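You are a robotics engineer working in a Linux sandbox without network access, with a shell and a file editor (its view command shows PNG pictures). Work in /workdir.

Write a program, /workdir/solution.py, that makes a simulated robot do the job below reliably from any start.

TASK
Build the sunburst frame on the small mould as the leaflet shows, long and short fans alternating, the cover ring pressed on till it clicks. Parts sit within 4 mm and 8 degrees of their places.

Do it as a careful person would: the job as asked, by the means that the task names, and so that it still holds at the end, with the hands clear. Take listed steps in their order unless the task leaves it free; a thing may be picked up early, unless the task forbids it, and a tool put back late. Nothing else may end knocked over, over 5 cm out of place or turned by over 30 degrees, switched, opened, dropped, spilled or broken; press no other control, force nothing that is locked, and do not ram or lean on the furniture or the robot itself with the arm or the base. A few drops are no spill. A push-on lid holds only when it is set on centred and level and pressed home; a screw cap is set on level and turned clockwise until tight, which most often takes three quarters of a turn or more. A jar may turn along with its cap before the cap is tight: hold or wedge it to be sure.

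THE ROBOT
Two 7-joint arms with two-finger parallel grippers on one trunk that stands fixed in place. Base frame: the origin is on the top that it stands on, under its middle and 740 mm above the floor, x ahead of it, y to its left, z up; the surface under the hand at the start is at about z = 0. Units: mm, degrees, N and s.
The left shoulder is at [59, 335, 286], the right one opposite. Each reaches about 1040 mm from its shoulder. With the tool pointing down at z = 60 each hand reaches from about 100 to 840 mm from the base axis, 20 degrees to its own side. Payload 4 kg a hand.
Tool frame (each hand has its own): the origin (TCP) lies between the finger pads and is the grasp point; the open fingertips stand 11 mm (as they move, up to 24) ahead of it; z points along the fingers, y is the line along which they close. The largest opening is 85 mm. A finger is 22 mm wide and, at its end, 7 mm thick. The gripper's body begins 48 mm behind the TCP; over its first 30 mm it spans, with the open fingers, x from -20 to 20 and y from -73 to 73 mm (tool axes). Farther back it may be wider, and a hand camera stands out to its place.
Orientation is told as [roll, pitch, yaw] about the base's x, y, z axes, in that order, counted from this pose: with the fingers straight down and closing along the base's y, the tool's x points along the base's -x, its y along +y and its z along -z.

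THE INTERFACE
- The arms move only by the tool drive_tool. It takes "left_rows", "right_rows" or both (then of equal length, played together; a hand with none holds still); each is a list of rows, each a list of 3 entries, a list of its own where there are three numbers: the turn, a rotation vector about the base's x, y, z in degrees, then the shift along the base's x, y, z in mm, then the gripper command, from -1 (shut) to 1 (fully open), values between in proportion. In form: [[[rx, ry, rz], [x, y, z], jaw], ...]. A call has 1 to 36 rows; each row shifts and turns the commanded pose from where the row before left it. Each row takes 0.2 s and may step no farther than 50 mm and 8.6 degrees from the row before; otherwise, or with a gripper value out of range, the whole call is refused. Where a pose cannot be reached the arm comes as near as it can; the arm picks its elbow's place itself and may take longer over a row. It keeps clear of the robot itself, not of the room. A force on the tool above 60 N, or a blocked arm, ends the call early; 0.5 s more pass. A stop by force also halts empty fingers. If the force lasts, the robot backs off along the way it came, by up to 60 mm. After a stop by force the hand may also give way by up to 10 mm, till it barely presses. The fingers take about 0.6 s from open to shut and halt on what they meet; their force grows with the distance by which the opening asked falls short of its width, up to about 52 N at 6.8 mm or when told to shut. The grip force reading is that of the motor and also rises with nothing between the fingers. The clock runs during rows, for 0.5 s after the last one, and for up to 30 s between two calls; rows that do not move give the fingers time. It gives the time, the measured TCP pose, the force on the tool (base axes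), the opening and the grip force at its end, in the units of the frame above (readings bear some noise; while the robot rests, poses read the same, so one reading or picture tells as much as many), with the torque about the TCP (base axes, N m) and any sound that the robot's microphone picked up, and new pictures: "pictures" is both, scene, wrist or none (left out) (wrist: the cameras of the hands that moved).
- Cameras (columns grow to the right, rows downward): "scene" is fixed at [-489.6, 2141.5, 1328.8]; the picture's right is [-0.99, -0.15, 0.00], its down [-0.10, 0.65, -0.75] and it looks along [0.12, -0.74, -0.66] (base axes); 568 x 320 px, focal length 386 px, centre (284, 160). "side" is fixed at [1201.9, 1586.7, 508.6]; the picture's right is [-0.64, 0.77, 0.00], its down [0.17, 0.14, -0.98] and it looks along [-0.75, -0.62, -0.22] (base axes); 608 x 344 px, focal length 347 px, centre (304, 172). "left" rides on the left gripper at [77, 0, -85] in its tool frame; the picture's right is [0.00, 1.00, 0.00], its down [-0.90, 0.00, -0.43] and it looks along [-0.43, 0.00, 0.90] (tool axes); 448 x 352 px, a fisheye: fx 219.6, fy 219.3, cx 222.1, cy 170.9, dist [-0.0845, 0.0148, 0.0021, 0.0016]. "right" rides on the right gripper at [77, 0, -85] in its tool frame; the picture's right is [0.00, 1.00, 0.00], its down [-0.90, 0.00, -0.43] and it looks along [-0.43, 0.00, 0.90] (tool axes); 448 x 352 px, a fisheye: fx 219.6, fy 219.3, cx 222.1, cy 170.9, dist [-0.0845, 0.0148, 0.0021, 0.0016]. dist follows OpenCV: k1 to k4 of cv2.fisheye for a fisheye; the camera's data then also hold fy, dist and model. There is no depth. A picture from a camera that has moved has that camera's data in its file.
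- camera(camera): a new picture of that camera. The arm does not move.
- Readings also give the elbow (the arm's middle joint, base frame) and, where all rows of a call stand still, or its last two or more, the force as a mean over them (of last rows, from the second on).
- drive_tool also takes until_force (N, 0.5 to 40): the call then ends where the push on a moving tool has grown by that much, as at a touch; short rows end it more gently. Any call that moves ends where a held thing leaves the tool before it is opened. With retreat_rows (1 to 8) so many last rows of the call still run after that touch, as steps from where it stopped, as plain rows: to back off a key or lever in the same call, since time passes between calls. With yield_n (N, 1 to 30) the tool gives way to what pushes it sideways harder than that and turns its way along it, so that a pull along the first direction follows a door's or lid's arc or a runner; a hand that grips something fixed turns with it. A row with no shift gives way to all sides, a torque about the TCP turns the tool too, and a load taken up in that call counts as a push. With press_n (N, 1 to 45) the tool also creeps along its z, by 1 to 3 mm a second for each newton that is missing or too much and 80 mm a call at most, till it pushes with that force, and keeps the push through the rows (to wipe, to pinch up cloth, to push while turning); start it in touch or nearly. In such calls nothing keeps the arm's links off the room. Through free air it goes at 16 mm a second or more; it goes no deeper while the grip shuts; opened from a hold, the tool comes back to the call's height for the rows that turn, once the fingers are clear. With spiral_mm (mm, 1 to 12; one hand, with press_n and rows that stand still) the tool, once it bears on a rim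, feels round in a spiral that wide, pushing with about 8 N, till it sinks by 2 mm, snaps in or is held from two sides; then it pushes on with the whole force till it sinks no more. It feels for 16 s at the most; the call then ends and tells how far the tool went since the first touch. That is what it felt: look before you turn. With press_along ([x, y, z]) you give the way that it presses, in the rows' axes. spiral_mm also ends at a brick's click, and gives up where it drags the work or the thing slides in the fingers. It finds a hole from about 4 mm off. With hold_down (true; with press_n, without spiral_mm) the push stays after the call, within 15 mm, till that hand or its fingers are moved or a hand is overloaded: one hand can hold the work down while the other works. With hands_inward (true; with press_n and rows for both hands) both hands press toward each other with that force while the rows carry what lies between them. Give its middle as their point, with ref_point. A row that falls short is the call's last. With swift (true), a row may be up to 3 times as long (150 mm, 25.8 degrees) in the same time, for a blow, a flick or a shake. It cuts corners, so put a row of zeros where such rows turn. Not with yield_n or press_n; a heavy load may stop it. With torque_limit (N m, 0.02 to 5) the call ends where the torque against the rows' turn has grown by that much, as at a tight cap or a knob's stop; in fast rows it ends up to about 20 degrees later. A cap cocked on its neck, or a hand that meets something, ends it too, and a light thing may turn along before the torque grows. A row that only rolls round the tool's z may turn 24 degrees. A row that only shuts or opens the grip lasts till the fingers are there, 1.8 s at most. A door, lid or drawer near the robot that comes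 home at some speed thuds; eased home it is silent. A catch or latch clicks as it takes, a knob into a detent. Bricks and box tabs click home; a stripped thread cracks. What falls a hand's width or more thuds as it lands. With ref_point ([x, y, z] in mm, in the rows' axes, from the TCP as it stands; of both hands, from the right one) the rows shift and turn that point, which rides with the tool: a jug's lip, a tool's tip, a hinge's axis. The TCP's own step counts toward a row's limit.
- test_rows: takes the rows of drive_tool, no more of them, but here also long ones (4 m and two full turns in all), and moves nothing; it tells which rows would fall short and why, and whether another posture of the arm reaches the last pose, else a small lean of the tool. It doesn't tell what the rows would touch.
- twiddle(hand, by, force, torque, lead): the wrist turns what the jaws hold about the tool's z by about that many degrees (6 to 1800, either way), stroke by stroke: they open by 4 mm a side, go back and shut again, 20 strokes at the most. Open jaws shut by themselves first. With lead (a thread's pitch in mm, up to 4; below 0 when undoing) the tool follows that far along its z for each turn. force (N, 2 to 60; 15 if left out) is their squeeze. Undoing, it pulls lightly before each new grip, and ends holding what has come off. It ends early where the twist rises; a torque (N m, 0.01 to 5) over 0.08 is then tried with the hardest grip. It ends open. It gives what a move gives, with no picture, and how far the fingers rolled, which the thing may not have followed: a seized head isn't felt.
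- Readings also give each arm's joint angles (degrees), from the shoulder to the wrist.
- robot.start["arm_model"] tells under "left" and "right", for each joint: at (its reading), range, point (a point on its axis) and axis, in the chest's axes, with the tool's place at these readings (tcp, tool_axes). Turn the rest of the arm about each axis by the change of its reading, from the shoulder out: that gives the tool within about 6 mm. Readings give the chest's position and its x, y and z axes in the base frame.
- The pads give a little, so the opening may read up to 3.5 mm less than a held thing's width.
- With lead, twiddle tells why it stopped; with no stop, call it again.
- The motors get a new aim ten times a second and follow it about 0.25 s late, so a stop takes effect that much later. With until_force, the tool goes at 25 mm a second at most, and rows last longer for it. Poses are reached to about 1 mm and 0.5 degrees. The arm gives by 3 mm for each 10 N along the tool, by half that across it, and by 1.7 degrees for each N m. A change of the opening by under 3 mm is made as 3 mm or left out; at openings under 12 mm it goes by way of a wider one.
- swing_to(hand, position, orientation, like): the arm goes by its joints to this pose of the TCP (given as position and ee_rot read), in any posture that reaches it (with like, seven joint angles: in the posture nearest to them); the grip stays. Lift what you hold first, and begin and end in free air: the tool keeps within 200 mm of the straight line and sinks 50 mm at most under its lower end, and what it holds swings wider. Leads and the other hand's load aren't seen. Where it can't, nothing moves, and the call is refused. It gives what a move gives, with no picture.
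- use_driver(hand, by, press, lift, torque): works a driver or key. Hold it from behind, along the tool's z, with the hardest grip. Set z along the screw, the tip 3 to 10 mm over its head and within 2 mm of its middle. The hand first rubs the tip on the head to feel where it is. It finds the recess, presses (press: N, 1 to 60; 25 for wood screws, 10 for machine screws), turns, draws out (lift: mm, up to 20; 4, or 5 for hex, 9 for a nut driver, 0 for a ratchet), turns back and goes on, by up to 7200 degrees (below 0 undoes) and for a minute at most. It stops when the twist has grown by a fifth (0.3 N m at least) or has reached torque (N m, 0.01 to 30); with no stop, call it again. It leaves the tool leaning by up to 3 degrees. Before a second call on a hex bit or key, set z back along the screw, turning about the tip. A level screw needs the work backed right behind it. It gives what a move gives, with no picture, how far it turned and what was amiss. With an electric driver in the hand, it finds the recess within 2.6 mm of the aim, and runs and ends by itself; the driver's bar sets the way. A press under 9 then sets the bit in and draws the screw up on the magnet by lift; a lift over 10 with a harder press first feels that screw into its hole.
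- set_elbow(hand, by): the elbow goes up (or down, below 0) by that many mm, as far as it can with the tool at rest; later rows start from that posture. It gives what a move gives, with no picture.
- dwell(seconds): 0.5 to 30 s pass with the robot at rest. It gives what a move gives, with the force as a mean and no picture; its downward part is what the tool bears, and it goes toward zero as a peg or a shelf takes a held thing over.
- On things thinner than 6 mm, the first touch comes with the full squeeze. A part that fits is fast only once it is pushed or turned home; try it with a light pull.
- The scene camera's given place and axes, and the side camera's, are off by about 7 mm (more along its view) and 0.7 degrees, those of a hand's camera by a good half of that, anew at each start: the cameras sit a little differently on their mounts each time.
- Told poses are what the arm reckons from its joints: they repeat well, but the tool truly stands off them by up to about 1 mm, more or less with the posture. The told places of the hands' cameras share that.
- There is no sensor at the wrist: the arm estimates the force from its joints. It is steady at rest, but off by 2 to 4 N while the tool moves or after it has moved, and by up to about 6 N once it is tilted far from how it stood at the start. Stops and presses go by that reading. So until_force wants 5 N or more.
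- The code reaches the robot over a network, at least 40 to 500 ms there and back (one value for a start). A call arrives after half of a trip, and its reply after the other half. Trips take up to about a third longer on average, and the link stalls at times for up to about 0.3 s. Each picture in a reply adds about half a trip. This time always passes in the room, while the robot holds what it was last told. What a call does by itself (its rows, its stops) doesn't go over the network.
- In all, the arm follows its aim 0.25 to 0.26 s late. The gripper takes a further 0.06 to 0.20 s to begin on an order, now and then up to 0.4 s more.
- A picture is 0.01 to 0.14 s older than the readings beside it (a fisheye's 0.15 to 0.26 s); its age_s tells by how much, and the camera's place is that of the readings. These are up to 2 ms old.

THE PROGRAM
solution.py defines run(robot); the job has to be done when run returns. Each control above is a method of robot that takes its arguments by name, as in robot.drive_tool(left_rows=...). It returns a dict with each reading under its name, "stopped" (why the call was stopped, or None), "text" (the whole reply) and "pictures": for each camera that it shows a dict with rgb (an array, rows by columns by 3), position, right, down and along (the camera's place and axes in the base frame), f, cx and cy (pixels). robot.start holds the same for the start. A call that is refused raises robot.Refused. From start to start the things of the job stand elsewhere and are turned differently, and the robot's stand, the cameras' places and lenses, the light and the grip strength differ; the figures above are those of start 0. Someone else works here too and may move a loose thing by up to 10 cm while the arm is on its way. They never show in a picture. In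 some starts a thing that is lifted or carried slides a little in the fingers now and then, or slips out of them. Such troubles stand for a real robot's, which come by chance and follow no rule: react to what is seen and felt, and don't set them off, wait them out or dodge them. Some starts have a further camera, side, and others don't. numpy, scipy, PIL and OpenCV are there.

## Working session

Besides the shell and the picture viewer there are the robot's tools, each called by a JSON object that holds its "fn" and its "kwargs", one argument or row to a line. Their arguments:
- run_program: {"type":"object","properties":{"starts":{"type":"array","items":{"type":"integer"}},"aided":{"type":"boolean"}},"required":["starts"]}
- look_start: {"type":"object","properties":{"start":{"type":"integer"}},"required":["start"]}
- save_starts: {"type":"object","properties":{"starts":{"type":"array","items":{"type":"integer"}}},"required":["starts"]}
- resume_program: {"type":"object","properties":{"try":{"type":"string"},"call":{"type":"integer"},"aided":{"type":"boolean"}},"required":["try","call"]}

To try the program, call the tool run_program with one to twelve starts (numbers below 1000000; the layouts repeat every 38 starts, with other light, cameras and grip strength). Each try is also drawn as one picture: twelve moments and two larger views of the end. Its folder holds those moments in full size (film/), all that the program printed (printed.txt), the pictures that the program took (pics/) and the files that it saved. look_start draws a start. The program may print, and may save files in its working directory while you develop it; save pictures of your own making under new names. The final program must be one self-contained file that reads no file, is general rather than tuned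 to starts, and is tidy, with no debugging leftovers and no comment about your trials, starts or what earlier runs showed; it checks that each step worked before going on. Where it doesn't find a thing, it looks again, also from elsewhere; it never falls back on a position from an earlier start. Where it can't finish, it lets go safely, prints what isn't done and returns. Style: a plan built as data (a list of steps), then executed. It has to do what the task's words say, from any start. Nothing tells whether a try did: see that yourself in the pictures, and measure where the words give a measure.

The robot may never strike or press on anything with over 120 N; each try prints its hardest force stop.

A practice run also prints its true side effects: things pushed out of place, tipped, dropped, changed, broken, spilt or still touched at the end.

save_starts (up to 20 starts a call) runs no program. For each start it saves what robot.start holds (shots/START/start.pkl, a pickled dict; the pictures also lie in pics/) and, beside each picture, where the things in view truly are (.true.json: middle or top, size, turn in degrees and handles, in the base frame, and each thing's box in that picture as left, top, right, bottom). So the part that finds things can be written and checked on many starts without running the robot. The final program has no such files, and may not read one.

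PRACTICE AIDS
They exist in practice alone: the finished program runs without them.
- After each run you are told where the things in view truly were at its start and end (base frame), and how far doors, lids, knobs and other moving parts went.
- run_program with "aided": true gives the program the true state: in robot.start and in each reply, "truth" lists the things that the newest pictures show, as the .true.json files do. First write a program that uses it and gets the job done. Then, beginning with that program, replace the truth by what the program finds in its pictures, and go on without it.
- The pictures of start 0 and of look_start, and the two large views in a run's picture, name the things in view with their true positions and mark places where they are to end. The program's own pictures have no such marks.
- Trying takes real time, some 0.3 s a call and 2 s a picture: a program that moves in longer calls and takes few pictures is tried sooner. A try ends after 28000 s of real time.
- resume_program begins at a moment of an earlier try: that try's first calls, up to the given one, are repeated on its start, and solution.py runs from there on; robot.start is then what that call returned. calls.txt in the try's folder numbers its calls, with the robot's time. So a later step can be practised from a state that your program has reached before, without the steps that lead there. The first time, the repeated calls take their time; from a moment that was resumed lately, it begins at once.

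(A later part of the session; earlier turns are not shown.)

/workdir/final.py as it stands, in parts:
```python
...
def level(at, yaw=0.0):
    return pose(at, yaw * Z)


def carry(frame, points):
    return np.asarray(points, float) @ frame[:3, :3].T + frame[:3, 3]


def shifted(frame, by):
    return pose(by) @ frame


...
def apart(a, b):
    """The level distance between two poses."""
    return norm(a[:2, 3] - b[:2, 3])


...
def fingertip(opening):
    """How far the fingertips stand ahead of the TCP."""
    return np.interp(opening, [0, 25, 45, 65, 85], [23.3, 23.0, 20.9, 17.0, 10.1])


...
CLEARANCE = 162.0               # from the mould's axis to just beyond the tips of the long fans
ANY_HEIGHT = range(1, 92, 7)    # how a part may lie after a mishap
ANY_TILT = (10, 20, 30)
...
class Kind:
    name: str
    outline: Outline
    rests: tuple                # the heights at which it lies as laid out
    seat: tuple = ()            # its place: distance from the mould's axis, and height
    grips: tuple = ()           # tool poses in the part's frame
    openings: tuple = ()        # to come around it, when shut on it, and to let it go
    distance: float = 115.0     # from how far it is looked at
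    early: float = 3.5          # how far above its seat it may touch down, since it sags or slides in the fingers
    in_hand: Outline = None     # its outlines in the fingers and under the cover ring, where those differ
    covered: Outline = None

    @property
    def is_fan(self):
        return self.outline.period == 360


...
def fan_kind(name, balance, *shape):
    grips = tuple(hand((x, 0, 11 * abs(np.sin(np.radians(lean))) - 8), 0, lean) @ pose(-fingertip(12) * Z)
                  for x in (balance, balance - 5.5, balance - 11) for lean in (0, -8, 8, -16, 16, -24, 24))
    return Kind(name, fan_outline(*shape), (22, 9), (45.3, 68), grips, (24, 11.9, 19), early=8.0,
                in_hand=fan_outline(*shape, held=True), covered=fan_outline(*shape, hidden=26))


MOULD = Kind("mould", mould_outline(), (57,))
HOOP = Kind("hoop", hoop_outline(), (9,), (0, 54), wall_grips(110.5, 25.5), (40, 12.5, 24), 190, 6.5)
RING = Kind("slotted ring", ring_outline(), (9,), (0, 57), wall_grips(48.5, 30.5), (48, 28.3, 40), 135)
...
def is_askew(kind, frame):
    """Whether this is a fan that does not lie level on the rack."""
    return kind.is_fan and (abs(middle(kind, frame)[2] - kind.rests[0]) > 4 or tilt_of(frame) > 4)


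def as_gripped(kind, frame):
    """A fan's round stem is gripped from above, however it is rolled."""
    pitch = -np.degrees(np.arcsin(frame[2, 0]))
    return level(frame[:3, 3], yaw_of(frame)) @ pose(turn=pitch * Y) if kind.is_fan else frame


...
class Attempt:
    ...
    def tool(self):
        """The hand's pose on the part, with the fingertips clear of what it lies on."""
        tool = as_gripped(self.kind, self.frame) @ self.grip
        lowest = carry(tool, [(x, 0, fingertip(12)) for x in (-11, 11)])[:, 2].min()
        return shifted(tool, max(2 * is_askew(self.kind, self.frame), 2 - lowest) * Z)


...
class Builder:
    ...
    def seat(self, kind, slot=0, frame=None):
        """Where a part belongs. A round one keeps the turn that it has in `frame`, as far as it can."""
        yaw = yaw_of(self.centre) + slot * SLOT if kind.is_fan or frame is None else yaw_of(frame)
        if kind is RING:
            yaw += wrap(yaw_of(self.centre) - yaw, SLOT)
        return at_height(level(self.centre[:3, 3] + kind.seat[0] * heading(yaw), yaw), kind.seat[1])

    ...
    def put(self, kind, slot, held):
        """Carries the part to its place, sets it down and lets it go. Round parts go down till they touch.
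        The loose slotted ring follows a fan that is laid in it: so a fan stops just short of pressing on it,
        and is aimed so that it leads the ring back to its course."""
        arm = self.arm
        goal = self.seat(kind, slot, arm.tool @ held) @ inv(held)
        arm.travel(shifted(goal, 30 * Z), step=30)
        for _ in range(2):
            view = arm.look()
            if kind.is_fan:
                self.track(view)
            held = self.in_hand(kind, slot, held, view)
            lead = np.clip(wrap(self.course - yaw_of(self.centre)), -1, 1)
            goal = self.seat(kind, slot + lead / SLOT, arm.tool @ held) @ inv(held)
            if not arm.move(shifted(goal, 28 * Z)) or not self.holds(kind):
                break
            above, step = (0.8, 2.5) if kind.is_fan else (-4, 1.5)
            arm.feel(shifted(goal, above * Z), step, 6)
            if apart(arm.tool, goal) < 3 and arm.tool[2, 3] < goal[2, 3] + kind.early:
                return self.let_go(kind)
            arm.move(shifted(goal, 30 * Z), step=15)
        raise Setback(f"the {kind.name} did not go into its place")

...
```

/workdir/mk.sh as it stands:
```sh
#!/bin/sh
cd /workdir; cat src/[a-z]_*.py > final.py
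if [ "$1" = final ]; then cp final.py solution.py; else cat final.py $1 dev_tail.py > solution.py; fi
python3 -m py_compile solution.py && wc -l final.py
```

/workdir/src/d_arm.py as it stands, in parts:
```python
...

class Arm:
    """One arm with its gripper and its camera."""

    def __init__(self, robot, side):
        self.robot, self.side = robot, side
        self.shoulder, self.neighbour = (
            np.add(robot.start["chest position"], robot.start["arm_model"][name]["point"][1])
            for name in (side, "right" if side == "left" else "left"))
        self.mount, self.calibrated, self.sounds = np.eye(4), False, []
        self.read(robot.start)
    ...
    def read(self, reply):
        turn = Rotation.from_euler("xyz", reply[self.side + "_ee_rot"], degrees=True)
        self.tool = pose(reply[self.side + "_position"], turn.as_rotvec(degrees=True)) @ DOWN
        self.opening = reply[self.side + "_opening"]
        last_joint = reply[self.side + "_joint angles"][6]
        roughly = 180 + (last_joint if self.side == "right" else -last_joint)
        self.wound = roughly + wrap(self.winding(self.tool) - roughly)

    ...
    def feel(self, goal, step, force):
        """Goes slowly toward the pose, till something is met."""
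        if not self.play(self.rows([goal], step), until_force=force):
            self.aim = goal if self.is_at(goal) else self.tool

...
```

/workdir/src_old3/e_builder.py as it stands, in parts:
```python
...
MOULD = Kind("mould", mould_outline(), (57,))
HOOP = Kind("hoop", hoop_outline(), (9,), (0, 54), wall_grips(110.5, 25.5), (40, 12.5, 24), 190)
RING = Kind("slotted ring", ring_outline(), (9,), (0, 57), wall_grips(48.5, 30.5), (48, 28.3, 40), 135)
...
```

```bash
cd /workdir && sed -n 40,100p runs/027_start199/log.txt | cut -c1-260
```

```text
  #32 camera {'camera': 'right'}
  #33 t90 r n14 [535.0, -75.2, 246.6] [0.1, 0.2, -77.2] Fz 0.2 op 85.1  
  #34 camera {'camera': 'right'}
  #35 t94 r n14 [602.2, -30.7, 111.5] [-0.2, 0.0, -12.5] Fz -0.7 op 85.1  
  #36 camera {'camera': 'right'}
mount right [ 3.47 -4.58 -6.61] [-0.224  0.124 -0.093] [554.7 -18.5 57.0 y0.0 t0.0] 0.85 0.91 0.90 0.90 0.97 0.97
  #37 t97 r n8 [579.8, -42.8, 360.9] [-0.1, 0.0, -12.5] Fz -0.3 op 85.1  
  #38 t103 swing right [391.7, -555.7, 360.9] [-0.1, 0.0, 180.0] [-32.8, 12.1, 2.2, 82.8, -0.6, 85.2, 35.0] None
  #39 t106 l n15 [564.1, 265.4, 199.9] [0.1, -0.1, 179.9] Fz 2.2 op 85.1  
  #40 camera {'camera': 'left'}
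  #41 t109 l n6 [564.6, 165.6, 200.0] [-0.1, -0.1, 179.8] Fz 1.3 op 85.1  
  #42 camera {'camera': 'left'}
  #43 t112 l n6 [489.0, 216.3, 200.4] [0.0, 0.0, 179.9] Fz 2.0 op 85.1  
  #44 camera {'camera': 'left'}
   detect long fan 0.91[557.2 159.6 21.3 y89.9 t0.0] 0.91[515.2 159.8 21.7 y89.9 t0.0] 0.86[473.2 159.8 22.2 y89.9 t0.0] 0.97[599.3 159.2 21.5 y89.9 t0.0] 0.97[641.2 159.2 21.0 y89.8 t0.0] 0.77[431.7 160.1 22.6 y90.2 t0.0] 0.42[584.0 355.5 21.3 y-80.9 t0.0] 0.
find hoop 0
  #45 t115 l n5 [488.9, 215.6, 360.7] [-0.1, 0.0, 179.8] Fz 2.3 op 85.1  
  #46 t119 swing left [385.1, 553.6, 359.6] [0.1, -0.2, -179.8] [-29.7, 11.2, 6.3, 84.2, -1.2, 84.8, 35.8] None
  #47 t122 r n13 [483.9, -361.5, 198.8] [0.2, 0.0, -157.3] Fz 1.0 op 40.3  
  #48 camera {'camera': 'right'}
   detect hoop 0.98[527.0 -339.6 9.6 y0.0 t0.0]
   measure far hoop [527.0 -339.6 9.6 y0.0 t0.0] d [-3.3  2.9 -0.2] [0. 0. 0.] sup 0.98
  #49 t126 r n9 [568.6, -441.5, 69.4] [0.1, 0.0, -157.3] Fz -0.8 op 40.3  
  #50 camera {'camera': 'right'}
   measure find hoop [527.4 -339.7 9.5 y0.0 t0.0] d [ 0.4 -0.1 -0.1] [0. 0. 0.] sup 0.98 0.77
take hoop [527.4 -339.7 9.5 y0.0 t0.0] [42.3 -102.1 25.5 y22.5 t0.0] None
  #51 t128 r n2 [570.2, -441.5, 67.7] [0.2, 0.0, -157.4] Fz -0.5 op 40.3  
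  #52 t130 r n9 until_force=8 [570.0, -441.7, 34.8] [0.2, 0.0, -157.4] Fz 0.7 op 40.3  
  #53 t132 r n2 [570.0, -441.6, 34.8] [0.2, 0.0, -157.8] Fz 0.9 op 12.2  
  #54 t134 r n4 [569.6, -442.0, 46.7] [0.2, 0.1, -157.9] Fz -1.3 op 12.2  
put hoop 0 [-0.9 -110.5 24.9 y22.2 t0.2]
  #55 t138 r n16 [597.4, -120.2, 109.0] [0.0, 0.0, -157.9] Fz 0.0 op 12.2  
  #56 camera {'camera': 'right'}
   measure in_hand hoop [555.8 -19.6 82.5 y-0.1 t0.0] d [ 0.8 -1.4 -1.6] [-0.2 -0.1  0. ] sup 0.77
  #57 t139 r n2 [595.8, -119.0, 108.2] [0.0, 0.0, -157.9] Fz 1.3 op 12.2  
  #58 t145 r n22 until_force=6 [598.1, -119.1, 81.6] [0.0, 0.3, -157.9] Fz 5.3 op 12.2 stopped in row 22 (right hand): the force on the tool passed its limit at 60 N (the readings ar {'stops so far': '1, the hardest at 60 N'}
  #59 t147 r n2 [597.9, -119.4, 81.7] [0.0, 0.0, -157.9] Fz 0.3 op 23.7  {'stops so far': '1, the hardest at 60 N'}
  #60 t149 r n4 [598.1, -119.2, 101.5] [0.0, 0.1, -157.9] Fz -1.4 op 23.7  {'stops so far': '1, the hardest at 60 N'}
check hoop 0
  #61 t150 r n2 [598.2, -119.5, 127.2] [0.0, 0.1, -157.9] Fz -0.5 op 23.7  {'stops so far': '1, the hardest at 60 N'}
  #62 t153 r n9 [508.4, -36.8, 236.7] [0.0, 0.0, -157.8] Fz 0.7 op 60.8  {'stops so far': '1, the hardest at 60 N'}
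  #63 camera {'camera': 'right'}
   measure track mould [554.8 -18.6 57.0 y89.9 t0.0] d [-0.1 -0.1  0. ] [0. 0. 0.] sup 0.98
   measure sits hoop [556.0 -17.0 54.5 y89.9 t0.0] d [ 1.6 -1.2  0.5] [ 0.  0. -0.] sup 0.98
find slotted ring 0
  #64 t157 r n14 [484.7, -361.2, 144.0] [0.0, 0.2, -157.3] Fz 0.1 op 47.7  {'stops so far': '1, the hardest at 60 N'}
  #65 camera {'camera': 'right'}
   detect slotted ring 0.98[528.1 -340.2 9.2 y-0.1 t0.0]
   measure far slotted ring [528.1 -340.2 9.2 y-0.1 t0.0] d [-3.1  2.1  0.4] [ 0.   0.  -0.2] sup 0.98
  #66 t160 r n6 [546.4, -384.7, 74.7] [0.0, 0.2, -157.8] Fz -0.9 op 47.7  {'stops so far': '1, the hardest at 60 N'}
  #67 camera {'camera': 'right'}
   measure find slotted ring [528.2 -340.3 9.2 y-0.1 t0.0] d [ 0.1 -0.1 -0. ] [0.  0.  0.1] sup 0.97 0.97
take slotted ring [528.2 -340.3 9.2 y-0.1 t0.0] [18.6 -44.8 30.5 y22.5 t0.0] None
  #68 t161 r n2 [546.3, -384.6, 72.4] [0.0, 0.2, -157.8] Fz -0.6 op 47.7  {'stops so far': '1, the hardest at 60 N'}
  #69 t164 r n9 until_force=8 [546.7, -384.9, 39.1] [0.1, -0.2, -157.5] Fz -0.7 op 47.7  {'stops so far': '1, the hardest at 60 N'}
  #70 t166 r n2 [546.8, -384.8, 39.2] [0.1, -0.2, -157.4] Fz -0.6 op 28.5  {'stops so far': '1, the hardest at 60 N'}
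  #71 t168 r n4 [547.0, -384.9, 51.9] [0.2, -0.2, -157.4] Fz -2.5 op 28.5  {'stops so far': '1, the hardest at 60 N'}
put slotted ring 0 [-0.0 -48.3 30.0 y22.7 t0.2]
  #72 t172 r n16 [572.9, -62.6, 116.1] [0.1, -0.2, -157.5] Fz -0.9 op 28.5  {'stops so far': '1, the hardest at 60 N'}
  #73 camera {'camera': 'right'}
   measure in_hand slotted ring [554.1 -17.1 86.6 y-0.2 t0.0] d [-0.2  1.   0.5] [-0.  -0.  -0.1] sup 0.90
```

```bash
cd /workdir && for d in runs/02[5-7]_start*; do awk '/^put hoop/{f=1} f&&/until_force=6/{print FILENAME": "$0; exit}' $d/log.txt | cut -c1-220; done; ls runs | tail -30; cat runs/027_start199/printed.txt | tail -20
```

```text
runs/026_start194/log.txt:   #58 t137 r n22 until_force=6 [597.2, -121.9, 81.4] [-0.1, -0.1, -157.3] Fz 2.0 op 12.0 stopped in row 20 (right hand): the force on the tool changed by as much as was asked; the comm 
runs/026_start197/log.txt:   #58 t132 r n22 until_force=6 [597.4, -121.4, 81.2] [0.0, -0.2, -157.6] Fz 2.1 op 12.0 stopped in row 19 (right hand): the force on the tool changed by as much as was asked; the comm 
runs/026_start200/log.txt:   #58 t128 r n22 until_force=6 [548.1, -120.9, 81.4] [0.0, 0.0, -157.7] Fz 1.6 op 12.1 stopped in row 22 (right hand): the force on the tool changed by as much as was asked; the comm 
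runs/026_start203/log.txt:   #58 t132 r n22 until_force=6 [596.9, -120.3, 80.8] [0.1, -0.1, -157.2] Fz 2.2 op 12.1 stopped in row 22 (right hand): the force on the tool changed by as much as was asked; the comm 
runs/026_start216/log.txt:   #58 t144 r n22 until_force=6 [597.1, -121.7, 81.4] [-0.3, 0.1, -157.5] Fz 2.1 op 12.0 stopped in row 21 (right hand): the force on the tool changed by as much as was asked; the comm 
runs/026_start217/log.txt:   #58 t144 r n22 until_force=6 [598.7, -121.6, 81.6] [-0.2, 0.1, -157.1] Fz 1.5 op 12.0 stopped in row 22 (right hand): the force on the tool changed by as much as was asked; the comm 
runs/026_start218/log.txt:   #58 t130 r n22 until_force=6 [518.2, -77.0, 80.6] [0.1, -0.2, -157.4] Fz -0.3 op 12.0 stopped in row 18 (right hand): the force on the tool changed by as much as was asked; the comm 
runs/026_start219/log.txt:   #58 t144 r n22 until_force=6 [598.3, -121.6, 81.3] [0.0, 0.1, -157.6] Fz 5.4 op 11.9  
runs/026_start221/log.txt:   #58 t142 r n22 until_force=6 [548.1, -121.1, 81.1] [0.2, 0.1, -157.6] Fz 2.2 op 11.9 stopped in row 21 (right hand): the force on the tool changed by as much as was asked; the comm 
runs/026_start223/log.txt:   #64 t146 r n22 until_force=6 [456.5, -179.7, 80.6] [0.2, 0.1, 179.9] Fz 2.0 op 13.3 stopped in row 20 (right hand): the force on the tool changed by as much as was asked; the comm 
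runs/026_start224/log.txt:   #58 t127 r n22 until_force=6 [597.9, -122.7, 81.2] [-0.3, 0.0, -157.8] Fz 1.3 op 12.0 stopped in row 22 (right hand): the force on the tool changed by as much as was asked; the comm 
runs/026_start256/log.txt:   #68 t144 r n22 until_force=6 [519.3, -75.1, 80.7] [-0.1, 0.0, -157.2] Fz 1.6 op 12.0 stopped in row 22 (right hand): the force on the tool changed by as much as was asked; the comm 
runs/027_start188/log.txt:   #58 t162 r n22 until_force=6 [596.8, -120.4, 80.8] [-0.1, 0.0, -157.6] Fz 1.8 op 12.0 stopped in row 22 (right hand): the force on the tool changed by as much as was asked; the comm 
runs/027_start189/log.txt:   #82 t179 r n22 until_force=6 [513.2, -121.2, 80.9] [0.1, 0.0, 157.7] Fz 0.9 op 12.1 stopped in row 21 (right hand): the force on the tool changed by as much as was asked; the comm 
runs/027_start190/log.txt:   #76 t181 r n22 until_force=6 [455.9, -179.8, 80.9] [0.0, -0.1, -179.9] Fz 2.9 op 13.2 stopped in row 21 (right hand): the force on the tool changed by as much as was asked; the comm 
runs/027_start191/log.txt:   #58 t127 r n22 until_force=6 [598.3, -121.9, 81.5] [-0.1, 0.2, -157.4] Fz 1.7 op 12.0 stopped in row 20 (right hand): the force on the tool changed by as much as was asked; the comm 
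runs/027_start192/log.txt:   #58 t129 r n22 until_force=6 [597.4, -121.0, 81.7] [-0.1, 0.1, -157.4] Fz 1.3 op 12.0 stopped in row 21 (right hand): the force on the tool changed by as much as was asked; the comm 
runs/027_start193/log.txt:   #82 t176 r n22 until_force=6 [656.7, -10.0, 82.6] [-0.3, 0.0, -112.3] Fz -0.2 op 11.9 stopped in row 22 (right hand): the force on the tool changed by as much as was asked; the comm 
runs/027_start195/log.txt:   #58 t130 r n22 until_force=6 [597.9, -120.6, 81.1] [-0.1, 0.3, -157.5] Fz 2.4 op 12.0 stopped in row 22 (right hand): the force on the tool changed by as much as was asked; the comm 
runs/027_start196/log.txt:   #58 t136 r n22 until_force=6 [597.3, -121.0, 81.3] [-0.3, 0.1, -157.1] Fz 1.1 op 12.0 stopped in row 21 (right hand): the force on the tool changed by as much as was asked; the comm 
runs/027_start198/log.txt:   #58 t138 r n22 until_force=6 [598.4, -121.9, 81.0] [-0.1, -0.1, -157.8] Fz 0.8 op 12.1 stopped in row 20 (right hand): the force on the tool changed by as much as was asked; the comm 
runs/027_start199/log.txt:   #58 t145 r n22 until_force=6 [598.1, -119.1, 81.6] [0.0, 0.3, -157.9] Fz 5.3 op 12.2 stopped in row 22 (right hand): the force on the tool passed its limit at 60 N (the readings ar {'stops so
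runs/027_start294/log.txt:   #58 t132 r n22 until_force=6 [520.1, -77.6, 80.3] [-0.5, 0.1, -157.6] Fz 0.7 op 12.1 stopped in row 22 (right hand): the force on the tool changed by as much as was asked; the comm 
runs/027_start332/log.txt:   #89 t189 r n22 until_force=6 [436.0, -76.6, 80.6] [0.1, -0.1, 157.4] Fz 1.1 op 12.0 stopped in row 21 (right hand): the force on the tool changed by as much as was asked; the comm 
021_start186
021_start187
022_start185
023_start185
024_start185
025_start185
026_start194
026_start197
026_start200
026_start203
026_start216
026_start217
026_start218
026_start219
026_start221
026_start223
026_start224
026_start256
027_start188
027_start189
027_start190
027_start191
027_start192
027_start193
027_start195
027_start196
027_start198
027_start199
027_start294
027_start332
The sunburst frame is built.
```

```bash
cd /workdir && grep -l 'passed its limit' runs/*/log.txt | head -30; grep -h 'passed its limit' runs/01[5-9]*/log.txt runs/02*/log.txt | cut -c1-240 | head -30; grep -v '^  #' runs/027_start294/log.txt | grep -n -i -E 'setback|slid|shifted|not where' | head
```

```text
runs/018_start126/log.txt
runs/018_start145/log.txt
runs/021_start186/log.txt
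runs/027_start199/log.txt
  #732 t1546 r n18 [554.6, 33.9, 85.1] [1.0, 0.4, -179.5] Fz 1.0 op 85.5 stopped in row 11 (right hand): the force on the tool passed its limit at 62 N (the readings ar {'stops so far': '1, the hardest at 62 N'}
  #741 t1570 r n18 [557.7, 30.4, 84.7] [1.0, -0.1, 89.4] Fz 2.4 op 86.1 stopped in row 11 (right hand): the force on the tool passed its limit at 62 N (the readings ar {'stops so far': '2, the hardest at 62 N'}
  #750 t1599 r n18 [553.4, 35.3, 85.2] [-0.9, -0.5, 0.7] Fz 3.7 op 86.1 stopped in row 11 (right hand): the force on the tool passed its limit at 61 N (the readings ar {'stops so far': '3, the hardest at 62 N'}
  #759 t1623 r n18 [556.4, 30.3, 84.9] [-1.3, 0.3, -90.6] Fz 2.1 op 86.1 stopped in row 11 (right hand): the force on the tool passed its limit at 62 N (the readings ar {'stops so far': '4, the hardest at 62 N'}
  #768 t1648 r n18 [553.9, 33.6, 85.1] [1.0, 0.5, -179.6] Fz 5.0 op 86.1 stopped in row 12 (right hand): the force on the tool passed its limit at 61 N (the readings ar {'stops so far': '5, the hardest at 62 N'}
  #777 t1672 r n18 [558.3, 29.5, 85.0] [1.2, -0.3, 89.3] Fz 2.5 op 86.1 stopped in row 11 (right hand): the force on the tool passed its limit at 61 N (the readings ar {'stops so far': '6, the hardest at 62 N'}
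  #786 t1701 r n18 [553.2, 34.2, 85.2] [-0.7, -0.4, 0.1] Fz 3.2 op 85.5 stopped in row 11 (right hand): the force on the tool passed its limit at 60 N (the readings ar {'stops so far': '7, the hardest at 62 N'}
  #48 t108 r n13 until_force=6 [548.7, -120.2, 81.8] [-0.1, 0.3, -157.6] Fz 1.7 op 12.0 stopped in row 13 (right hand): the force on the tool passed its limit at 60 N (the readings ar {'stops so far': '1, the hardest at 60 N'}
  #58 t128 r n13 until_force=6 [598.5, -120.1, 81.6] [0.0, -0.1, -157.6] Fz -0.7 op 12.0 stopped in row 13 (right hand): the force on the tool passed its limit at 60 N (the readings ar {'stops so far': '1, the hardest at 60 N'}
  #58 t145 r n22 until_force=6 [598.1, -119.1, 81.6] [0.0, 0.3, -157.9] Fz 5.3 op 12.2 stopped in row 22 (right hand): the force on the tool passed its limit at 60 N (the readings ar {'stops so far': '1, the hardest at 60 N'}
107:  ** setback the long fan has slid in the fingers
108:  !! put Setback('the long fan has slid in the fingers')
131:  ** setback fans have shifted
288:  ** setback the short fan was not where it had been seen
289:  !! find Setback('the short fan was not where it had been seen')
```

```bash
cd /workdir && for d in runs/0{19,20,21,26,27}_start*; do awk '/^put hoop/{f=1} f&&/until_force=6/{print prev" || "$0; exit} /^  #/{prev=$0}' $d/log.txt | sed -E 's/.*\[[-0-9.]+, [-0-9.]+, ([0-9.]+)\] \[.*\|\|.*\[[-0-9.]+, [-0-9.]+, ([0-9]{2}\.[0-9])\] \[.*/\1 \2/' ; done | awk '{printf "%.1f/%.1f ", $1-28, $2}'; echo; grep -n -v 'camera {' runs/027_start294/log.txt | awk -F: '{print}' | sed -n '/put long fan 8/,$p' | head -5; grep -n 'setback' runs/027_start294/log.txt
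```

```text
79.0/80.3 77.5/81.8 78.0/81.4 81.6/80.7 81.5/82.1 77.8/81.4 80.2/81.1 77.3/80.9 80.6/81.3 78.0/81.5 80.3/81.1 76.2/81.3 82.4/81.3 77.9/82.1 81.6/81.2 77.7/81.6 77.5/81.4 77.4/81.3 83.3/81.1 76.9/80.6 79.9/81.5 79.1/80.9 81.3/80.9 83.1/81.0 76.9/80.8 79.6/81.5 78.5/81.0 77.5/80.3 80.2/80.5 80.2/81.3 79.8/81.0 80.7/80.8 80.9/81.0 77.3/80.5 78.0/81.6 81.0/81.2 76.7/81.4 77.4/81.2 78.4/81.4 80.1/80.8 76.6/81.4 78.2/81.6 76.4/80.6 81.6/81.3 76.9/81.1 77.3/80.6 82.0/81.2 79.1/80.7 80.2/80.8 78.8/80.9 75.9/80.9 77.9/81.5 79.3/81.7 80.9/82.6 78.6/81.1 77.3/81.3 76.9/81.0 80.2/81.6 78.0/80.3 77.2/80.6 
244:put long fan 8 [42.2 0.0 13.4 y-179.7 t0.3]
245:  #163 t301 l n27 [537.8, -37.1, 110.4] [-0.2, -0.1, -45.7] Fz 0.7 op 11.7  
247:   measure track slotted ring [476.3 26.2 57.0 y134.4 t0.0] d [0.5 0.2 0. ] [0.  0.  0.1] sup 0.93
248:   measure in_hand long fan [508.2 -6.8 96.9 y-45.9 t0.0] d [-0.2 -0.  -0. ] [ 0.  -0.1  0. ] sup 0.92
249:  #165 t302 l n2 [539.2, -35.3, 109.4] [-0.2, -0.1, -44.8] Fz 1.5 op 11.7  
305:  ** setback the long fan has slid in the fingers
347:  ** setback fans have shifted
770:  ** setback the short fan was not where it had been seen
```

```bash
cd /workdir && sed -n 280,365p runs/027_start294/log.txt | grep -v 'camera {' | cut -c1-230; echo ......; sed -n 745,800p runs/027_start294/log.txt | grep -v 'camera {' | cut -c1-230
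```

```text
  #185 t336 l n4 [564.9, 26.4, 102.3] [-0.1, 0.1, 0.1] Fz -1.3 op 19.1  
check long fan 10
  #186 t337 l n2 [564.4, 26.0, 127.2] [-0.2, 0.1, 0.1] Fz -0.2 op 19.1  
  #187 t338 l n4 [562.1, 27.0, 162.0] [0.2, 0.1, 0.1] Fz 0.6 op 59.6  
   measure track slotted ring [477.1 26.6 57.0 y134.6 t0.0] d [-0.1  0.3  0. ] [ 0.   0.  -0.1] sup 0.96
   measure sits long fan [521.5 26.6 67.9 y-0.1 t0.0] d [-0.9  0.6 -0.1] [0.  0.  0.3] sup 0.96
find long fan 12
  #189 t344 l n20 [220.3, 166.6, 135.9] [0.2, 0.0, 135.0] Fz 0.7 op 23.5  
   detect long fan 0.97[293.0 95.5 20.2 y135.1 t0.0] 0.97[262.8 65.6 20.7 y134.9 t0.0] 0.45[136.5 230.7 3.6 y-36.9 t0.0] 0.52[161.6 213.1 26.1 y-49.0 t0.0] 0.58[158.2 249.2 5.5 y-46.9 t0.0] 0.50[171.8 234.8 26.5 y-47.6 t0.0] 0.48[
   measure far long fan [293.0 95.5 20.0 y135.1 t0.0] d [-0.5 -0.2 -0.7] [0.  0.  0.1] sup 0.97
  #191 t346 l n6 [262.1, 125.5, 70.1] [0.2, 0.0, 135.0] Fz 1.5 op 23.5  
   measure find long fan [293.1 95.7 21.4 y135.2 t0.0] d [ 0.  -0.2  1.4] [0. 0. 0.] sup 0.97 0.96
take long fan [293.1 95.7 21.4 y135.2 t0.0] [42.5 0.0 15.2 y180.0 t0.0] None
  #193 t347 l n2 [263.4, 126.1, 69.8] [0.2, 0.0, 135.0] Fz 1.3 op 23.5  
  #194 t350 l n9 until_force=8 [262.7, 126.5, 36.4] [-0.1, -0.2, 135.2] Fz 1.7 op 23.5  
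  #195 t351 l n2 [263.8, 125.8, 36.3] [-0.1, -0.2, 135.2] Fz 1.7 op 12.1  
  #196 t352 l n4 [263.3, 126.2, 48.2] [-0.1, -0.2, 135.2] Fz 0.1 op 11.7  
put long fan 12 [42.1 0.0 14.2 y-180.0 t0.2]
  #197 t356 l n16 [540.2, 88.3, 111.9] [-0.5, -0.1, 44.6] Fz -0.6 op 11.7  
   measure track slotted ring [477.7 24.7 57.0 y133.5 t0.0] d [-1.8  1.   0. ] [ 0.   0.  -1.1] sup 0.93
   measure in_hand long fan [510.6 58.9 97.6 y44.6 t0.0] d [0.4 0.  0. ] [ 0.4 -0.1 -0. ] sup 0.14
  ** setback the long fan has slid in the fingers
  !! put Setback('the long fan has slid in the fingers')
lay_down long fan [263.0 125.6 36.6 y-44.8 t0.0] 80
  #199 t361 l n19 [262.7, 125.9, 146.4] [0.3, -0.1, 135.3] Fz 2.3 op 11.7  
  #200 t365 l n33 until_force=6 [265.7, 122.4, 84.8] [0.3, 0.6, 135.4] Fz 1.8 op 11.7 stopped in row 20 (left hand): the force on the tool changed by as much as was asked; the comma 
  #201 t366 l n2 [265.7, 122.4, 84.8] [0.3, 0.5, 135.4] Fz 1.3 op 19.1  
  #202 t368 l n4 [265.7, 122.7, 105.2] [0.3, 0.6, 135.4] Fz -0.9 op 19.6  
comb long fan 12 [256.43025435 131.72975948  89.90785838]
  #203 t371 l n11 [298.6, 169.9, 200.3] [-0.1, -0.4, 179.8] Fz 1.0 op 84.7  
  #205 t372 l n6 [281.3, 81.8, 200.2] [0.1, 0.0, 179.8] Fz 0.1 op 84.7  
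  #207 t374 l n5 [229.7, 99.9, 199.9] [0.1, 0.1, 179.8] Fz 0.2 op 84.7  
   measure sits long fan [510.5 55.8 68.0 y43.5 t0.0] d [ 0. -0.  0.] [ 0.  0. -0.] sup 0.00 0.00 0.00
  !! not seated long fan 12
note_strays long fan [256.43025435 131.72975948  89.90785838]
   detect long fan 0.91[263.3 66.2 21.1 y135.3 t0.0] 0.94[268.2 121.2 32.3 y135.1 t11.5] 0.45[102.6 192.7 7.2 y-31.6 t8.1] 0.44[140.2 231.1 4.7 y-50.7 t9.9] 0.50[175.4 256.4 11.6 y-45.1 t31.6] 0.49[216.9 215.6 24.3 y135.9 t8.6] 0.
inspect
  #209 t388 l n24 [562.0, 36.9, 182.0] [0.1, 0.2, 8.2] Fz 0.9 op 84.7  
   measure track slotted ring [478.1 24.5 57.0 y133.6 t0.0] d [-0.4 -0.2  0. ] [0. 0. 0.] sup 0.96
  #211 t391 l n14 [465.8, 108.3, 182.7] [-0.1, -0.2, 98.2] Fz 0.6 op 84.7  
   measure track slotted ring [477.6 24.7 57.0 y133.5 t0.0] d [0.5 0.2 0. ] [ 0.   0.  -0.1] sup 0.95
  #213 t395 l n14 [392.8, 12.7, 182.3] [0.1, -0.2, -171.8] Fz -0.6 op 84.7  
   measure track slotted ring [477.5 24.0 57.0 y133.5 t0.0] d [-0.4  0.6  0. ] [0. 0. 0.] sup 0.98
  #215 t398 l n14 [490.2, -60.3, 182.0] [-0.2, 0.1, -81.9] Fz 1.4 op 84.7  
   measure track slotted ring [478.1 23.9 57.0 y133.4 t0.0] d [-0.6 -0.4  0. ] [ 0.   0.  -0.1] sup 0.97
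   measure sits long fan [444.5 -7.6 66.3 y-136.9 t0.0] d [ 0.8 -0.5 -1.7] [ 0.   0.  -0.3] sup 0.83 0.88 0.96 0.91
   measure sits long fan [529.5 23.3 68.5 y0.4 t0.0] d [6.  2.8 0.5] [0. 0. 2.] sup 0.66 0.70 0.00 0.53
  !! not seated long fan 10
   measure sits long fan [446.4 57.4 66.1 y132.7 t0.0] d [ 0.9 -0.7 -1.9] [ 0.   0.  -0.8] sup 0.96 0.88 0.88 0.94
   measure sits long fan [476.9 -21.4 66.1 y-90.2 t0.0] d [-0.1  1.3 -1.9] [0.  0.  1.3] sup 0.88 0.00 0.86 0.88
   measure sits long fan [429.5 25.4 65.6 y178.8 t0.0] d [ 3.3  0.3 -2.4] [0.  0.  0.4] sup 0.00 0.94 0.86 0.86
  !! not seated long fan 2
   measure sits long fan [514.7 -11.5 68.4 y-49.9 t0.0] d [ 5.4 -0.9  0.4] [ 0.   0.  -3.3] sup 0.57 0.00 0.44 0.48
  !! not seated long fan 8
note_strays long fan [478.14989897  23.8835138   57.        ]
   detect long fan 0.85[512.9 -14.1 37.9 y-42.9 t14.8] 0.94[427.0 25.2 49.6 y178.7 t7.2] 0.77[517.7 22.2 47.0 y1.5 t18.3] 0.70[542.8 21.8 4.8 y2.3 t33.2] 0.50[393.3 -63.8 45.4 y-33.3 t14.1] 0.49[391.4 109.0 48.9 y-123.0 t15.3]
  ** setback fans have shifted
find long fan 2
  #217 t413 l n16 [335.9, 26.7, 176.5] [-0.2, -6.9, 178.8] Fz 0.8 op 23.5  
   detect long fan 0.41[378.6 -54.1 21.9 y111.1 t0.0] 0.56[479.3 159.4 23.7 y-161.5 t0.0] 0.50[354.2 -21.4 9.7 y-54.1 t0.0] 0.46[473.9 -115.9 12.3 y159.3 t0.0] 0.46[353.6 -2.9 22.5 y-60.3 t0.0] 0.40[381.5 111.0 10.2 y-115.5 t0.0] 
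   measure far long fan [430.0 25.1 51.7 y178.9 t8.0] d [-2.7  0.2  3.2] [ 0.  -0.8  0.2] sup 0.96
  #219 t415 l n5 [338.0, 87.0, 177.0] [-0.1, -6.9, 178.9] Fz 0.1 op 23.5  
  #221 t417 l n6 [335.8, -33.0, 177.1] [0.2, -7.1, 178.8] Fz 0.7 op 23.5  
   detect long fan 0.91[431.4 24.9 68.2 y178.8 t0.0] 0.45[391.7 110.1 39.1 y-110.7 t20.1]
  #223 t422 l n6 [388.7, 26.2, 120.1] [0.0, -0.2, 178.8] Fz 0.8 op 18.7  
   measure find long fan [431.3 24.8 68.2 y178.8 t0.0] d [0.  0.1 0. ] [ 0.   0.  -0.1] sup 0.95 0.71 0.91 0.58
take long fan [431.3 24.8 68.2 y178.8 t0.0] [42.5 0.0 15.2 y180.0 t0.0] 0
  #225 t423 l n2 [389.1, 25.6, 118.2] [0.0, -0.1, 178.8] Fz 1.0 op 18.7  
  #226 t425 l n9 until_force=8 [388.3, 25.8, 84.5] [0.0, -0.2, 178.8] Fz 2.3 op 18.7  
  #227 t427 l n2 [388.8, 25.3, 85.0] [0.0, -0.2, 178.8] Fz 1.3 op 12.1  
  #228 t428 l n4 [388.5, 25.5, 97.3] [0.0, -0.2, 178.8] Fz -1.9 op 12.1  
......
lay_on_rack short fan 0 [29.4 0.0 9.3 y180.0 t16.1]
lay_down short fan [351.4 391.9 37.6 y-45.9 t16.1]
  #469 t846 l n13 [352.4, 392.6, 69.0] [-0.1, -16.8, 134.4] Fz 8.4 op 11.7  
  #470 t847 l n10 until_force=6 [351.2, 392.5, 58.0] [0.2, -16.1, 134.3] Fz -0.2 op 11.7 stopped in row 5 (left hand): the force on the tool changed by as much as was asked; the comman 
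  #471 t848 l n2 [351.2, 392.4, 58.0] [0.2, -16.1, 134.3] Fz 0.0 op 19.6  
  #472 t850 l n4 [351.2, 392.1, 77.7] [0.1, -16.0, 133.9] Fz -1.2 op 19.6  
find short fan 7
  #473 t852 l n6 [303.4, 441.5, 136.2] [0.0, -0.1, 133.8] Fz 0.2 op 23.5  
   detect short fan 0.95[358.0 385.0 29.9 y134.6 t0.0] 0.96[282.1 283.4 20.0 y134.5 t0.0]
   measure far short fan [365.6 373.6 19.6 y130.4 t0.0] d [ 2.6 -0.4 -0.9] [ 0.   0.  -3.7] sup 0.55
  #475 t854 l n6 [341.2, 402.1, 70.0] [-0.3, 0.0, 130.3] Fz 1.3 op 23.5  
   measure find short fan [365.1 373.5 22.9 y129.8 t0.0] d [ 0.2 -0.1  3.3] [ 0.   0.  -0.6] sup 0.50 0.42
comb short fan 7 [336.01670882 408.50678067  22.86353318]
  #477 t857 l n12 [361.5, 458.2, 199.7] [0.1, -0.1, 179.8] Fz 0.9 op 85.1  
  #479 t859 l n6 [360.5, 358.4, 199.5] [0.0, 0.1, -179.7] Fz 0.4 op 85.1  
  #481 t861 l n5 [336.4, 424.8, 200.3] [0.0, 0.1, -179.7] Fz 0.2 op 85.1  
   measure sits short fan [493.6 -17.3 68.0 y-67.8 t0.0] d [0. 0. 0.] [ 0.  0. -0.] sup 0.00 0.00 0.00
  !! not seated short fan 7
note_strays short fan [336.01670882 408.50678067  22.86353318]
   detect short fan 0.97[356.1 385.0 11.3 y133.8 t15.6] 0.92[281.2 283.1 19.5 y133.8 t0.0]
  ** setback the short fan was not where it had been seen
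  !! find Setback('the short fan was not where it had been seen')
find short fan 7
  #483 t870 l n12 [312.3, 430.6, 146.6] [0.1, -15.0, 133.9] Fz 0.8 op 23.5  
   detect short fan 0.94[282.9 283.4 21.5 y134.3 t0.0] 0.88[355.5 387.4 27.2 y134.5 t0.0]
   measure far short fan [356.4 385.9 11.0 y134.4 t16.1] d [ 0.3 -0.5 -0. ] [-0.1 -0.5  0.5] sup 0.96
  #485 t872 l n5 [356.2, 472.2, 146.8] [0.0, -14.9, 133.9] Fz -0.2 op 23.5  
  #487 t874 l n7 [269.2, 388.7, 146.9] [0.0, -14.9, 133.9] Fz 0.1 op 23.5  
   detect short fan 0.96[356.8 385.2 14.0 y134.2 t15.7]
  #489 t878 l n6 [333.9, 408.9, 74.4] [0.0, -14.0, 133.8] Fz 1.3 op 18.7  
   measure find short fan [356.8 385.2 13.9 y134.2 t16.3] d [ 0.  -0.   0.1] [-0.9 -0.2 -0. ] sup 0.96 0.91 0.97 0.93
take short fan [356.8 385.2 13.9 y134.2 t16.3] [37.5 0.0 15.2 y180.0 t0.0] None
  #491 t879 l n2 [334.3, 408.5, 72.7] [-0.1, -14.0, 133.9] Fz 1.6 op 18.7  
  #492 t882 l n9 until_force=8 [334.4, 408.8, 41.6] [0.1, -14.1, 134.3] Fz 8.0 op 18.7  
  #493 t883 l n2 [333.3, 407.9, 42.1] [0.1, -13.8, 134.4] Fz 8.8 op 11.7  
  #494 t884 l n4 [334.2, 408.5, 51.3] [-0.1, -13.6, 134.3] Fz -0.8 op 11.7  
  #495 t886 l n7 [331.8, 411.7, 139.5] [0.2, 0.2, 134.1] Fz -0.1 op 11.7  
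put short fan 7 [38.4 0.0 19.6 y-179.8 t0.2]
  #496 t891 l n22 [508.2, -54.0, 117.2] [0.0, 0.0, -67.6] Fz 0.7 op 11.7  
   measure track slotted ring [476.8 24.9 57.0 y134.7 t0.0] d [-0.1 -0.5  0. ] [ 0.  0. -0.] sup 0.89
   measure in_hand short fan [493.9 -19.4 97.5 y-67.8 t0.0] d [ 1.  -0.1 -0.2] [0.1 0.1 0. ] sup 0.86
  #498 t892 l n2 [509.2, -53.2, 114.8] [0.2, 0.2, -67.1] Fz 1.4 op 11.7  
  #499 t895 l n11 until_force=6 [508.7, -53.2, 87.9] [0.2, 0.2, -67.1] Fz 1.8 op 11.7  
  #500 t896 l n2 [508.8, -53.3, 88.0] [0.2, 0.2, -67.1] Fz 1.9 op 19.1  
  #501 t898 l n4 [508.8, -53.4, 108.1] [0.2, 0.1, -67.1] Fz -1.6 op 19.1  
check short fan 7
```

```bash
cd /workdir && sed -n 722,748p runs/027_start294/log.txt | grep -v 'camera {' | cut -c1-230; ls runs/027_start294; tail -30 runs/027_start294/printed.txt
```

```text
  #454 t822 l n2 [444.4, -52.4, 109.4] [-0.3, 0.4, -112.5] Fz -0.7 op 11.7  
  #455 t824 l n11 until_force=6 [444.2, -52.1, 82.1] [-0.2, 0.4, -112.5] Fz 1.0 op 11.7  
  #456 t826 l n2 [444.3, -52.1, 82.0] [-0.2, 0.4, -112.5] Fz 1.1 op 19.1  
  #457 t827 l n4 [444.4, -52.4, 101.9] [-0.2, 0.3, -112.5] Fz -1.5 op 19.1  
check short fan 5
  #458 t828 l n2 [445.1, -52.1, 127.0] [-0.2, 0.3, -112.5] Fz -0.8 op 19.1  
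  #459 t829 l n4 [443.7, -54.0, 162.0] [0.1, -0.1, -112.5] Fz -1.1 op 60.5  
   measure track slotted ring [476.4 24.6 57.0 y134.7 t0.0] d [ 0.1 -0.1  0. ] [ 0.   0.  -0.1] sup 0.96
   measure sits short fan [459.5 -16.2 68.0 y-113.2 t0.0] d [-1.1 -0.1 -0. ] [ 0.   0.  -0.4] sup 0.69
find short fan 7
  #461 t834 l n19 [209.1, 298.2, 143.9] [0.2, -16.0, 134.0] Fz 1.3 op 23.5  
   detect short fan 0.95[224.2 224.1 22.7 y134.9 t0.0] 0.95[253.9 253.5 23.4 y134.9 t0.0] 0.96[190.6 201.1 20.7 y136.8 t0.0] 0.95[164.4 164.8 21.9 y134.5 t0.0] 0.94[283.0 283.2 22.5 y134.8 t0.0] 0.43[292.1 399.1 6.7 y-128.8 t0.0] 
   measure far short fan [253.2 254.2 21.9 y134.9 t0.0] d [-0.4 -1.2  2.2] [0.  0.  0.9] sup 0.95
  #463 t836 l n5 [235.8, 272.9, 73.9] [0.0, -16.1, 134.9] Fz 0.9 op 23.5  
   measure find short fan [253.6 253.8 22.5 y134.9 t0.0] d [-0.5 -0.1  0.6] [0. 0. 0.] sup 0.95 0.94
take short fan [253.6 253.8 22.5 y134.9 t0.0] [25.6 0.0 17.3 y180.0 t16.0] 0
  #465 t837 l n2 [235.1, 272.1, 72.8] [0.0, -16.1, 134.9] Fz 0.9 op 23.5  
  #466 t840 l n9 until_force=8 [236.1, 272.3, 39.3] [0.0, -16.1, 134.9] Fz 0.9 op 23.5  
  #467 t841 l n2 [235.9, 272.4, 39.1] [0.0, -16.1, 134.9] Fz 0.9 op 12.1  
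  #468 t842 l n4 [235.3, 272.0, 51.1] [0.0, -16.1, 134.9] Fz -0.6 op 12.1  
lay_on_rack short fan 0 [29.4 0.0 9.3 y180.0 t16.1]
lay_down short fan [351.4 391.9 37.6 y-45.9 t16.1]
  #469 t846 l n13 [352.4, 392.6, 69.0] [-0.1, -16.8, 134.4] Fz 8.4 op 11.7  
  #470 t847 l n10 until_force=6 [351.2, 392.5, 58.0] [0.2, -16.1, 134.3] Fz -0.2 op 11.7 stopped in row 5 (left hand): the force on the tool changed by as much as was asked; the comman 
calls.txt
film
film.png
log.txt
pics
printed.txt
replies.pkl
solution.py
The sunburst frame is built.
```

```bash
cd /workdir && rm -rf src_old6 && cp -r src src_old6 && python3 - <<'EOF'
import re
p='src/e_builder.py'
s=open(p).read()
def rep(a,b):
    global s
    assert s.count(a)==1,(a,s.count(a))
    s=s.replace(a,b)
rep("""    early: float = 3.5          # how far above its seat it may touch down, since it sags or slides in the fingers
""","")
rep("""grips, (24, 11.9, 19), early=8.0,
""","""grips, (24, 11.9, 19),
""")
rep("(40, 12.5, 24), 190, 6.5)","(40, 12.5, 24), 190)")
rep("""        tool = as_gripped(self.kind, self.frame) @ self.grip
        lowest = carry(tool, [(x, 0, fingertip(12)) for x in (-11, 11)])[:, 2].min()
        return shifted(tool, max(2 * is_askew(self.kind, self.frame), 2 - lowest) * Z)
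""","""        tool = as_gripped(self.kind, self.frame) @ self.grip
        return clear_of(shifted(tool, 2 * is_askew(self.kind, self.frame) * Z), 0)
""")
rep("""        \"\"\"Carries the part to its place, sets it down and lets it go. Round parts go down till they touch.
        The loose""","""        \"\"\"Carries the part to its place, sets it down and lets it go. The rings go down till they touch.
        The loose""")
rep("""            arm.feel(shifted(goal, above * Z), step, 6)
            if apart(arm.tool, goal) < 3 and arm.tool[2, 3] < goal[2, 3] + kind.early:
""","""            lowest = clear_of(shifted(goal, above * Z), MOULD.rests[0])
            arm.feel(lowest, step, 6)
            if apart(arm.tool, goal) < 3 and arm.tool[2, 3] < lowest[2, 3] + SAG:
""")
rep("""ANY_HEIGHT =""","""SAG = 7.3                       # how early a part may touch down, since it sags or slides in the fingers
ANY_HEIGHT =""")
open(p,'w').write(s)
p='src/d_arm.py'
s=open(p).read()
rep("""class Arm:
""","""def clear_of(tool, height):
    \"\"\"The pose, raised if need be so that the shut fingers do not touch a surface at this height.\"\"\"
    lowest = carry(tool, [(x, 0, fingertip(12)) for x in (-11, 11)])[:, 2].min()
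    return shifted(tool, max(0.0, height + 2 - lowest) * Z)


class Arm:
""")
open(p,'w').write(s)
EOF
diff -r src src_old6; grep -n 'early' dev_tail.py src/*.py; ./mk.sh; python3 - <<'EOF'
import importlib.util,numpy as np
sp=importlib.util.spec_from_file_location('f','/workdir/final.py');f=importlib.util.module_from_spec(sp);import sys;sys.modules['f']=f;sp.loader.exec_module(f)
for k in (f.HOOP,f.RING,f.COVER,f.LONG,f.SHORT):
    out=[]
    for g in k.grips[:7]:
        goal=f.level((500,0,k.seat[1]))@g
        above=0.8 if k.is_fan else -4
        lo=f.shifted(goal,above*f.Z)
        out.append((round(lo[2,3],1),round(f.clear_of(lo,57)[2,3],1)))
    print(k.name,out)
EOF
```

```text
diff -r src/d_arm.py src_old6/d_arm.py
29,34d28
< def clear_of(tool, height):
<     """The pose, raised if need be so that the shut fingers do not touch a surface at this height."""
<     lowest = carry(tool, [(x, 0, fingertip(12)) for x in (-11, 11)])[:, 2].min()
<     return shifted(tool, max(0.0, height + 2 - lowest) * Z)
< 
< 
diff -r src/e_builder.py src_old6/e_builder.py
6d5
< SAG = 7.3                       # how early a part may touch down, since it sags or slides in the fingers
19a19
>     early: float = 3.5          # how far above its seat it may touch down, since it sags or slides in the fingers
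36c36
<     return Kind(name, fan_outline(*shape), (22, 9), (45.3, 68), grips, (24, 11.9, 19),
---
>     return Kind(name, fan_outline(*shape), (22, 9), (45.3, 68), grips, (24, 11.9, 19), early=8.0,
41c41
< HOOP = Kind("hoop", hoop_outline(), (9,), (0, 54), wall_grips(110.5, 25.5), (40, 12.5, 24), 190)
---
> HOOP = Kind("hoop", hoop_outline(), (9,), (0, 54), wall_grips(110.5, 25.5), (40, 12.5, 24), 190, 6.5)
116c116,117
<         return clear_of(shifted(tool, 2 * is_askew(self.kind, self.frame) * Z), 0)
---
>         lowest = carry(tool, [(x, 0, fingertip(12)) for x in (-11, 11)])[:, 2].min()
>         return shifted(tool, max(2 * is_askew(self.kind, self.frame), 2 - lowest) * Z)
374c375
<         """Carries the part to its place, sets it down and lets it go. The rings go down till they touch.
---
>         """Carries the part to its place, sets it down and lets it go. Round parts go down till they touch.
390,392c391,392
<             lowest = clear_of(shifted(goal, above * Z), MOULD.rests[0])
<             arm.feel(lowest, step, 6)
<             if apart(arm.tool, goal) < 3 and arm.tool[2, 3] < lowest[2, 3] + SAG:
---
>             arm.feel(shifted(goal, above * Z), step, 6)
>             if apart(arm.tool, goal) < 3 and arm.tool[2, 3] < goal[2, 3] + kind.early:
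src/c_vision.py:151:    """How clearly, and toward which side, the tint rises at each point of a level grid."""
src/c_vision.py:169:        """For 16 directions, how clearly each cell at this height shows an edge that faces that way."""
src/e_builder.py:6:SAG = 7.3                       # how early a part may touch down, since it sags or slides in the fingers
src/e_builder.py:82:    """Fits a part's pose. A part that turns out nearly level is taken to be level."""
src/e_builder.py:97:    """Fits a part from several starting poses; the first one counts unless another is clearly better."""
src/e_builder.py:362:        The fingers hide too much of a fan for that: one that has clearly moved has to be taken again."""
1164 final.py
hoop [(np.float64(75.5), np.float64(82.2)), (np.float64(75.5), np.float64(82.2)), (np.float64(75.5), np.float64(82.2)), (np.float64(75.5), np.float64(82.2)), (np.float64(75.5), np.float64(82.2)), (np.float64(75.5), np.float64(82.2)), (np.float64(75.5), np.float64(82.2))]
slotted ring [(np.float64(83.5), np.float64(83.5)), (np.float64(83.5), np.float64(83.5)), (np.float64(83.5), np.float64(83.5)), (np.float64(83.5), np.float64(83.5)), (np.float64(83.5), np.float64(83.5)), (np.float64(83.5), np.float64(83.5)), (np.float64(83.5), np.float64(83.5))]
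cover ring [(np.float64(95.5), np.float64(95.5)), (np.float64(95.5), np.float64(95.5)), (np.float64(95.5), np.float64(95.5)), (np.float64(95.5), np.float64(95.5)), (np.float64(95.5), np.float64(95.5)), (np.float64(95.5), np.float64(95.5)), (np.float64(95.5), np.float64(95.5))]
long fan [(np.float64(84.0), np.float64(84.0)), (np.float64(85.3), np.float64(85.3)), (np.float64(85.3), np.float64(85.3)), (np.float64(86.1), np.float64(86.1)), (np.float64(86.1), np.float64(86.1)), (np.float64(86.4), np.float64(86.4)), (np.float64(86.4), np.float64(86.4))]
short fan [(np.float64(84.0), np.float64(84.0)), (np.float64(85.3), np.float64(85.3)), (np.float64(85.3), np.float64(85.3)), (np.float64(86.1), np.float64(86.1)), (np.float64(86.1), np.float64(86.1)), (np.float64(86.4), np.float64(86.4)), (np.float64(86.4), np.float64(86.4))]
```

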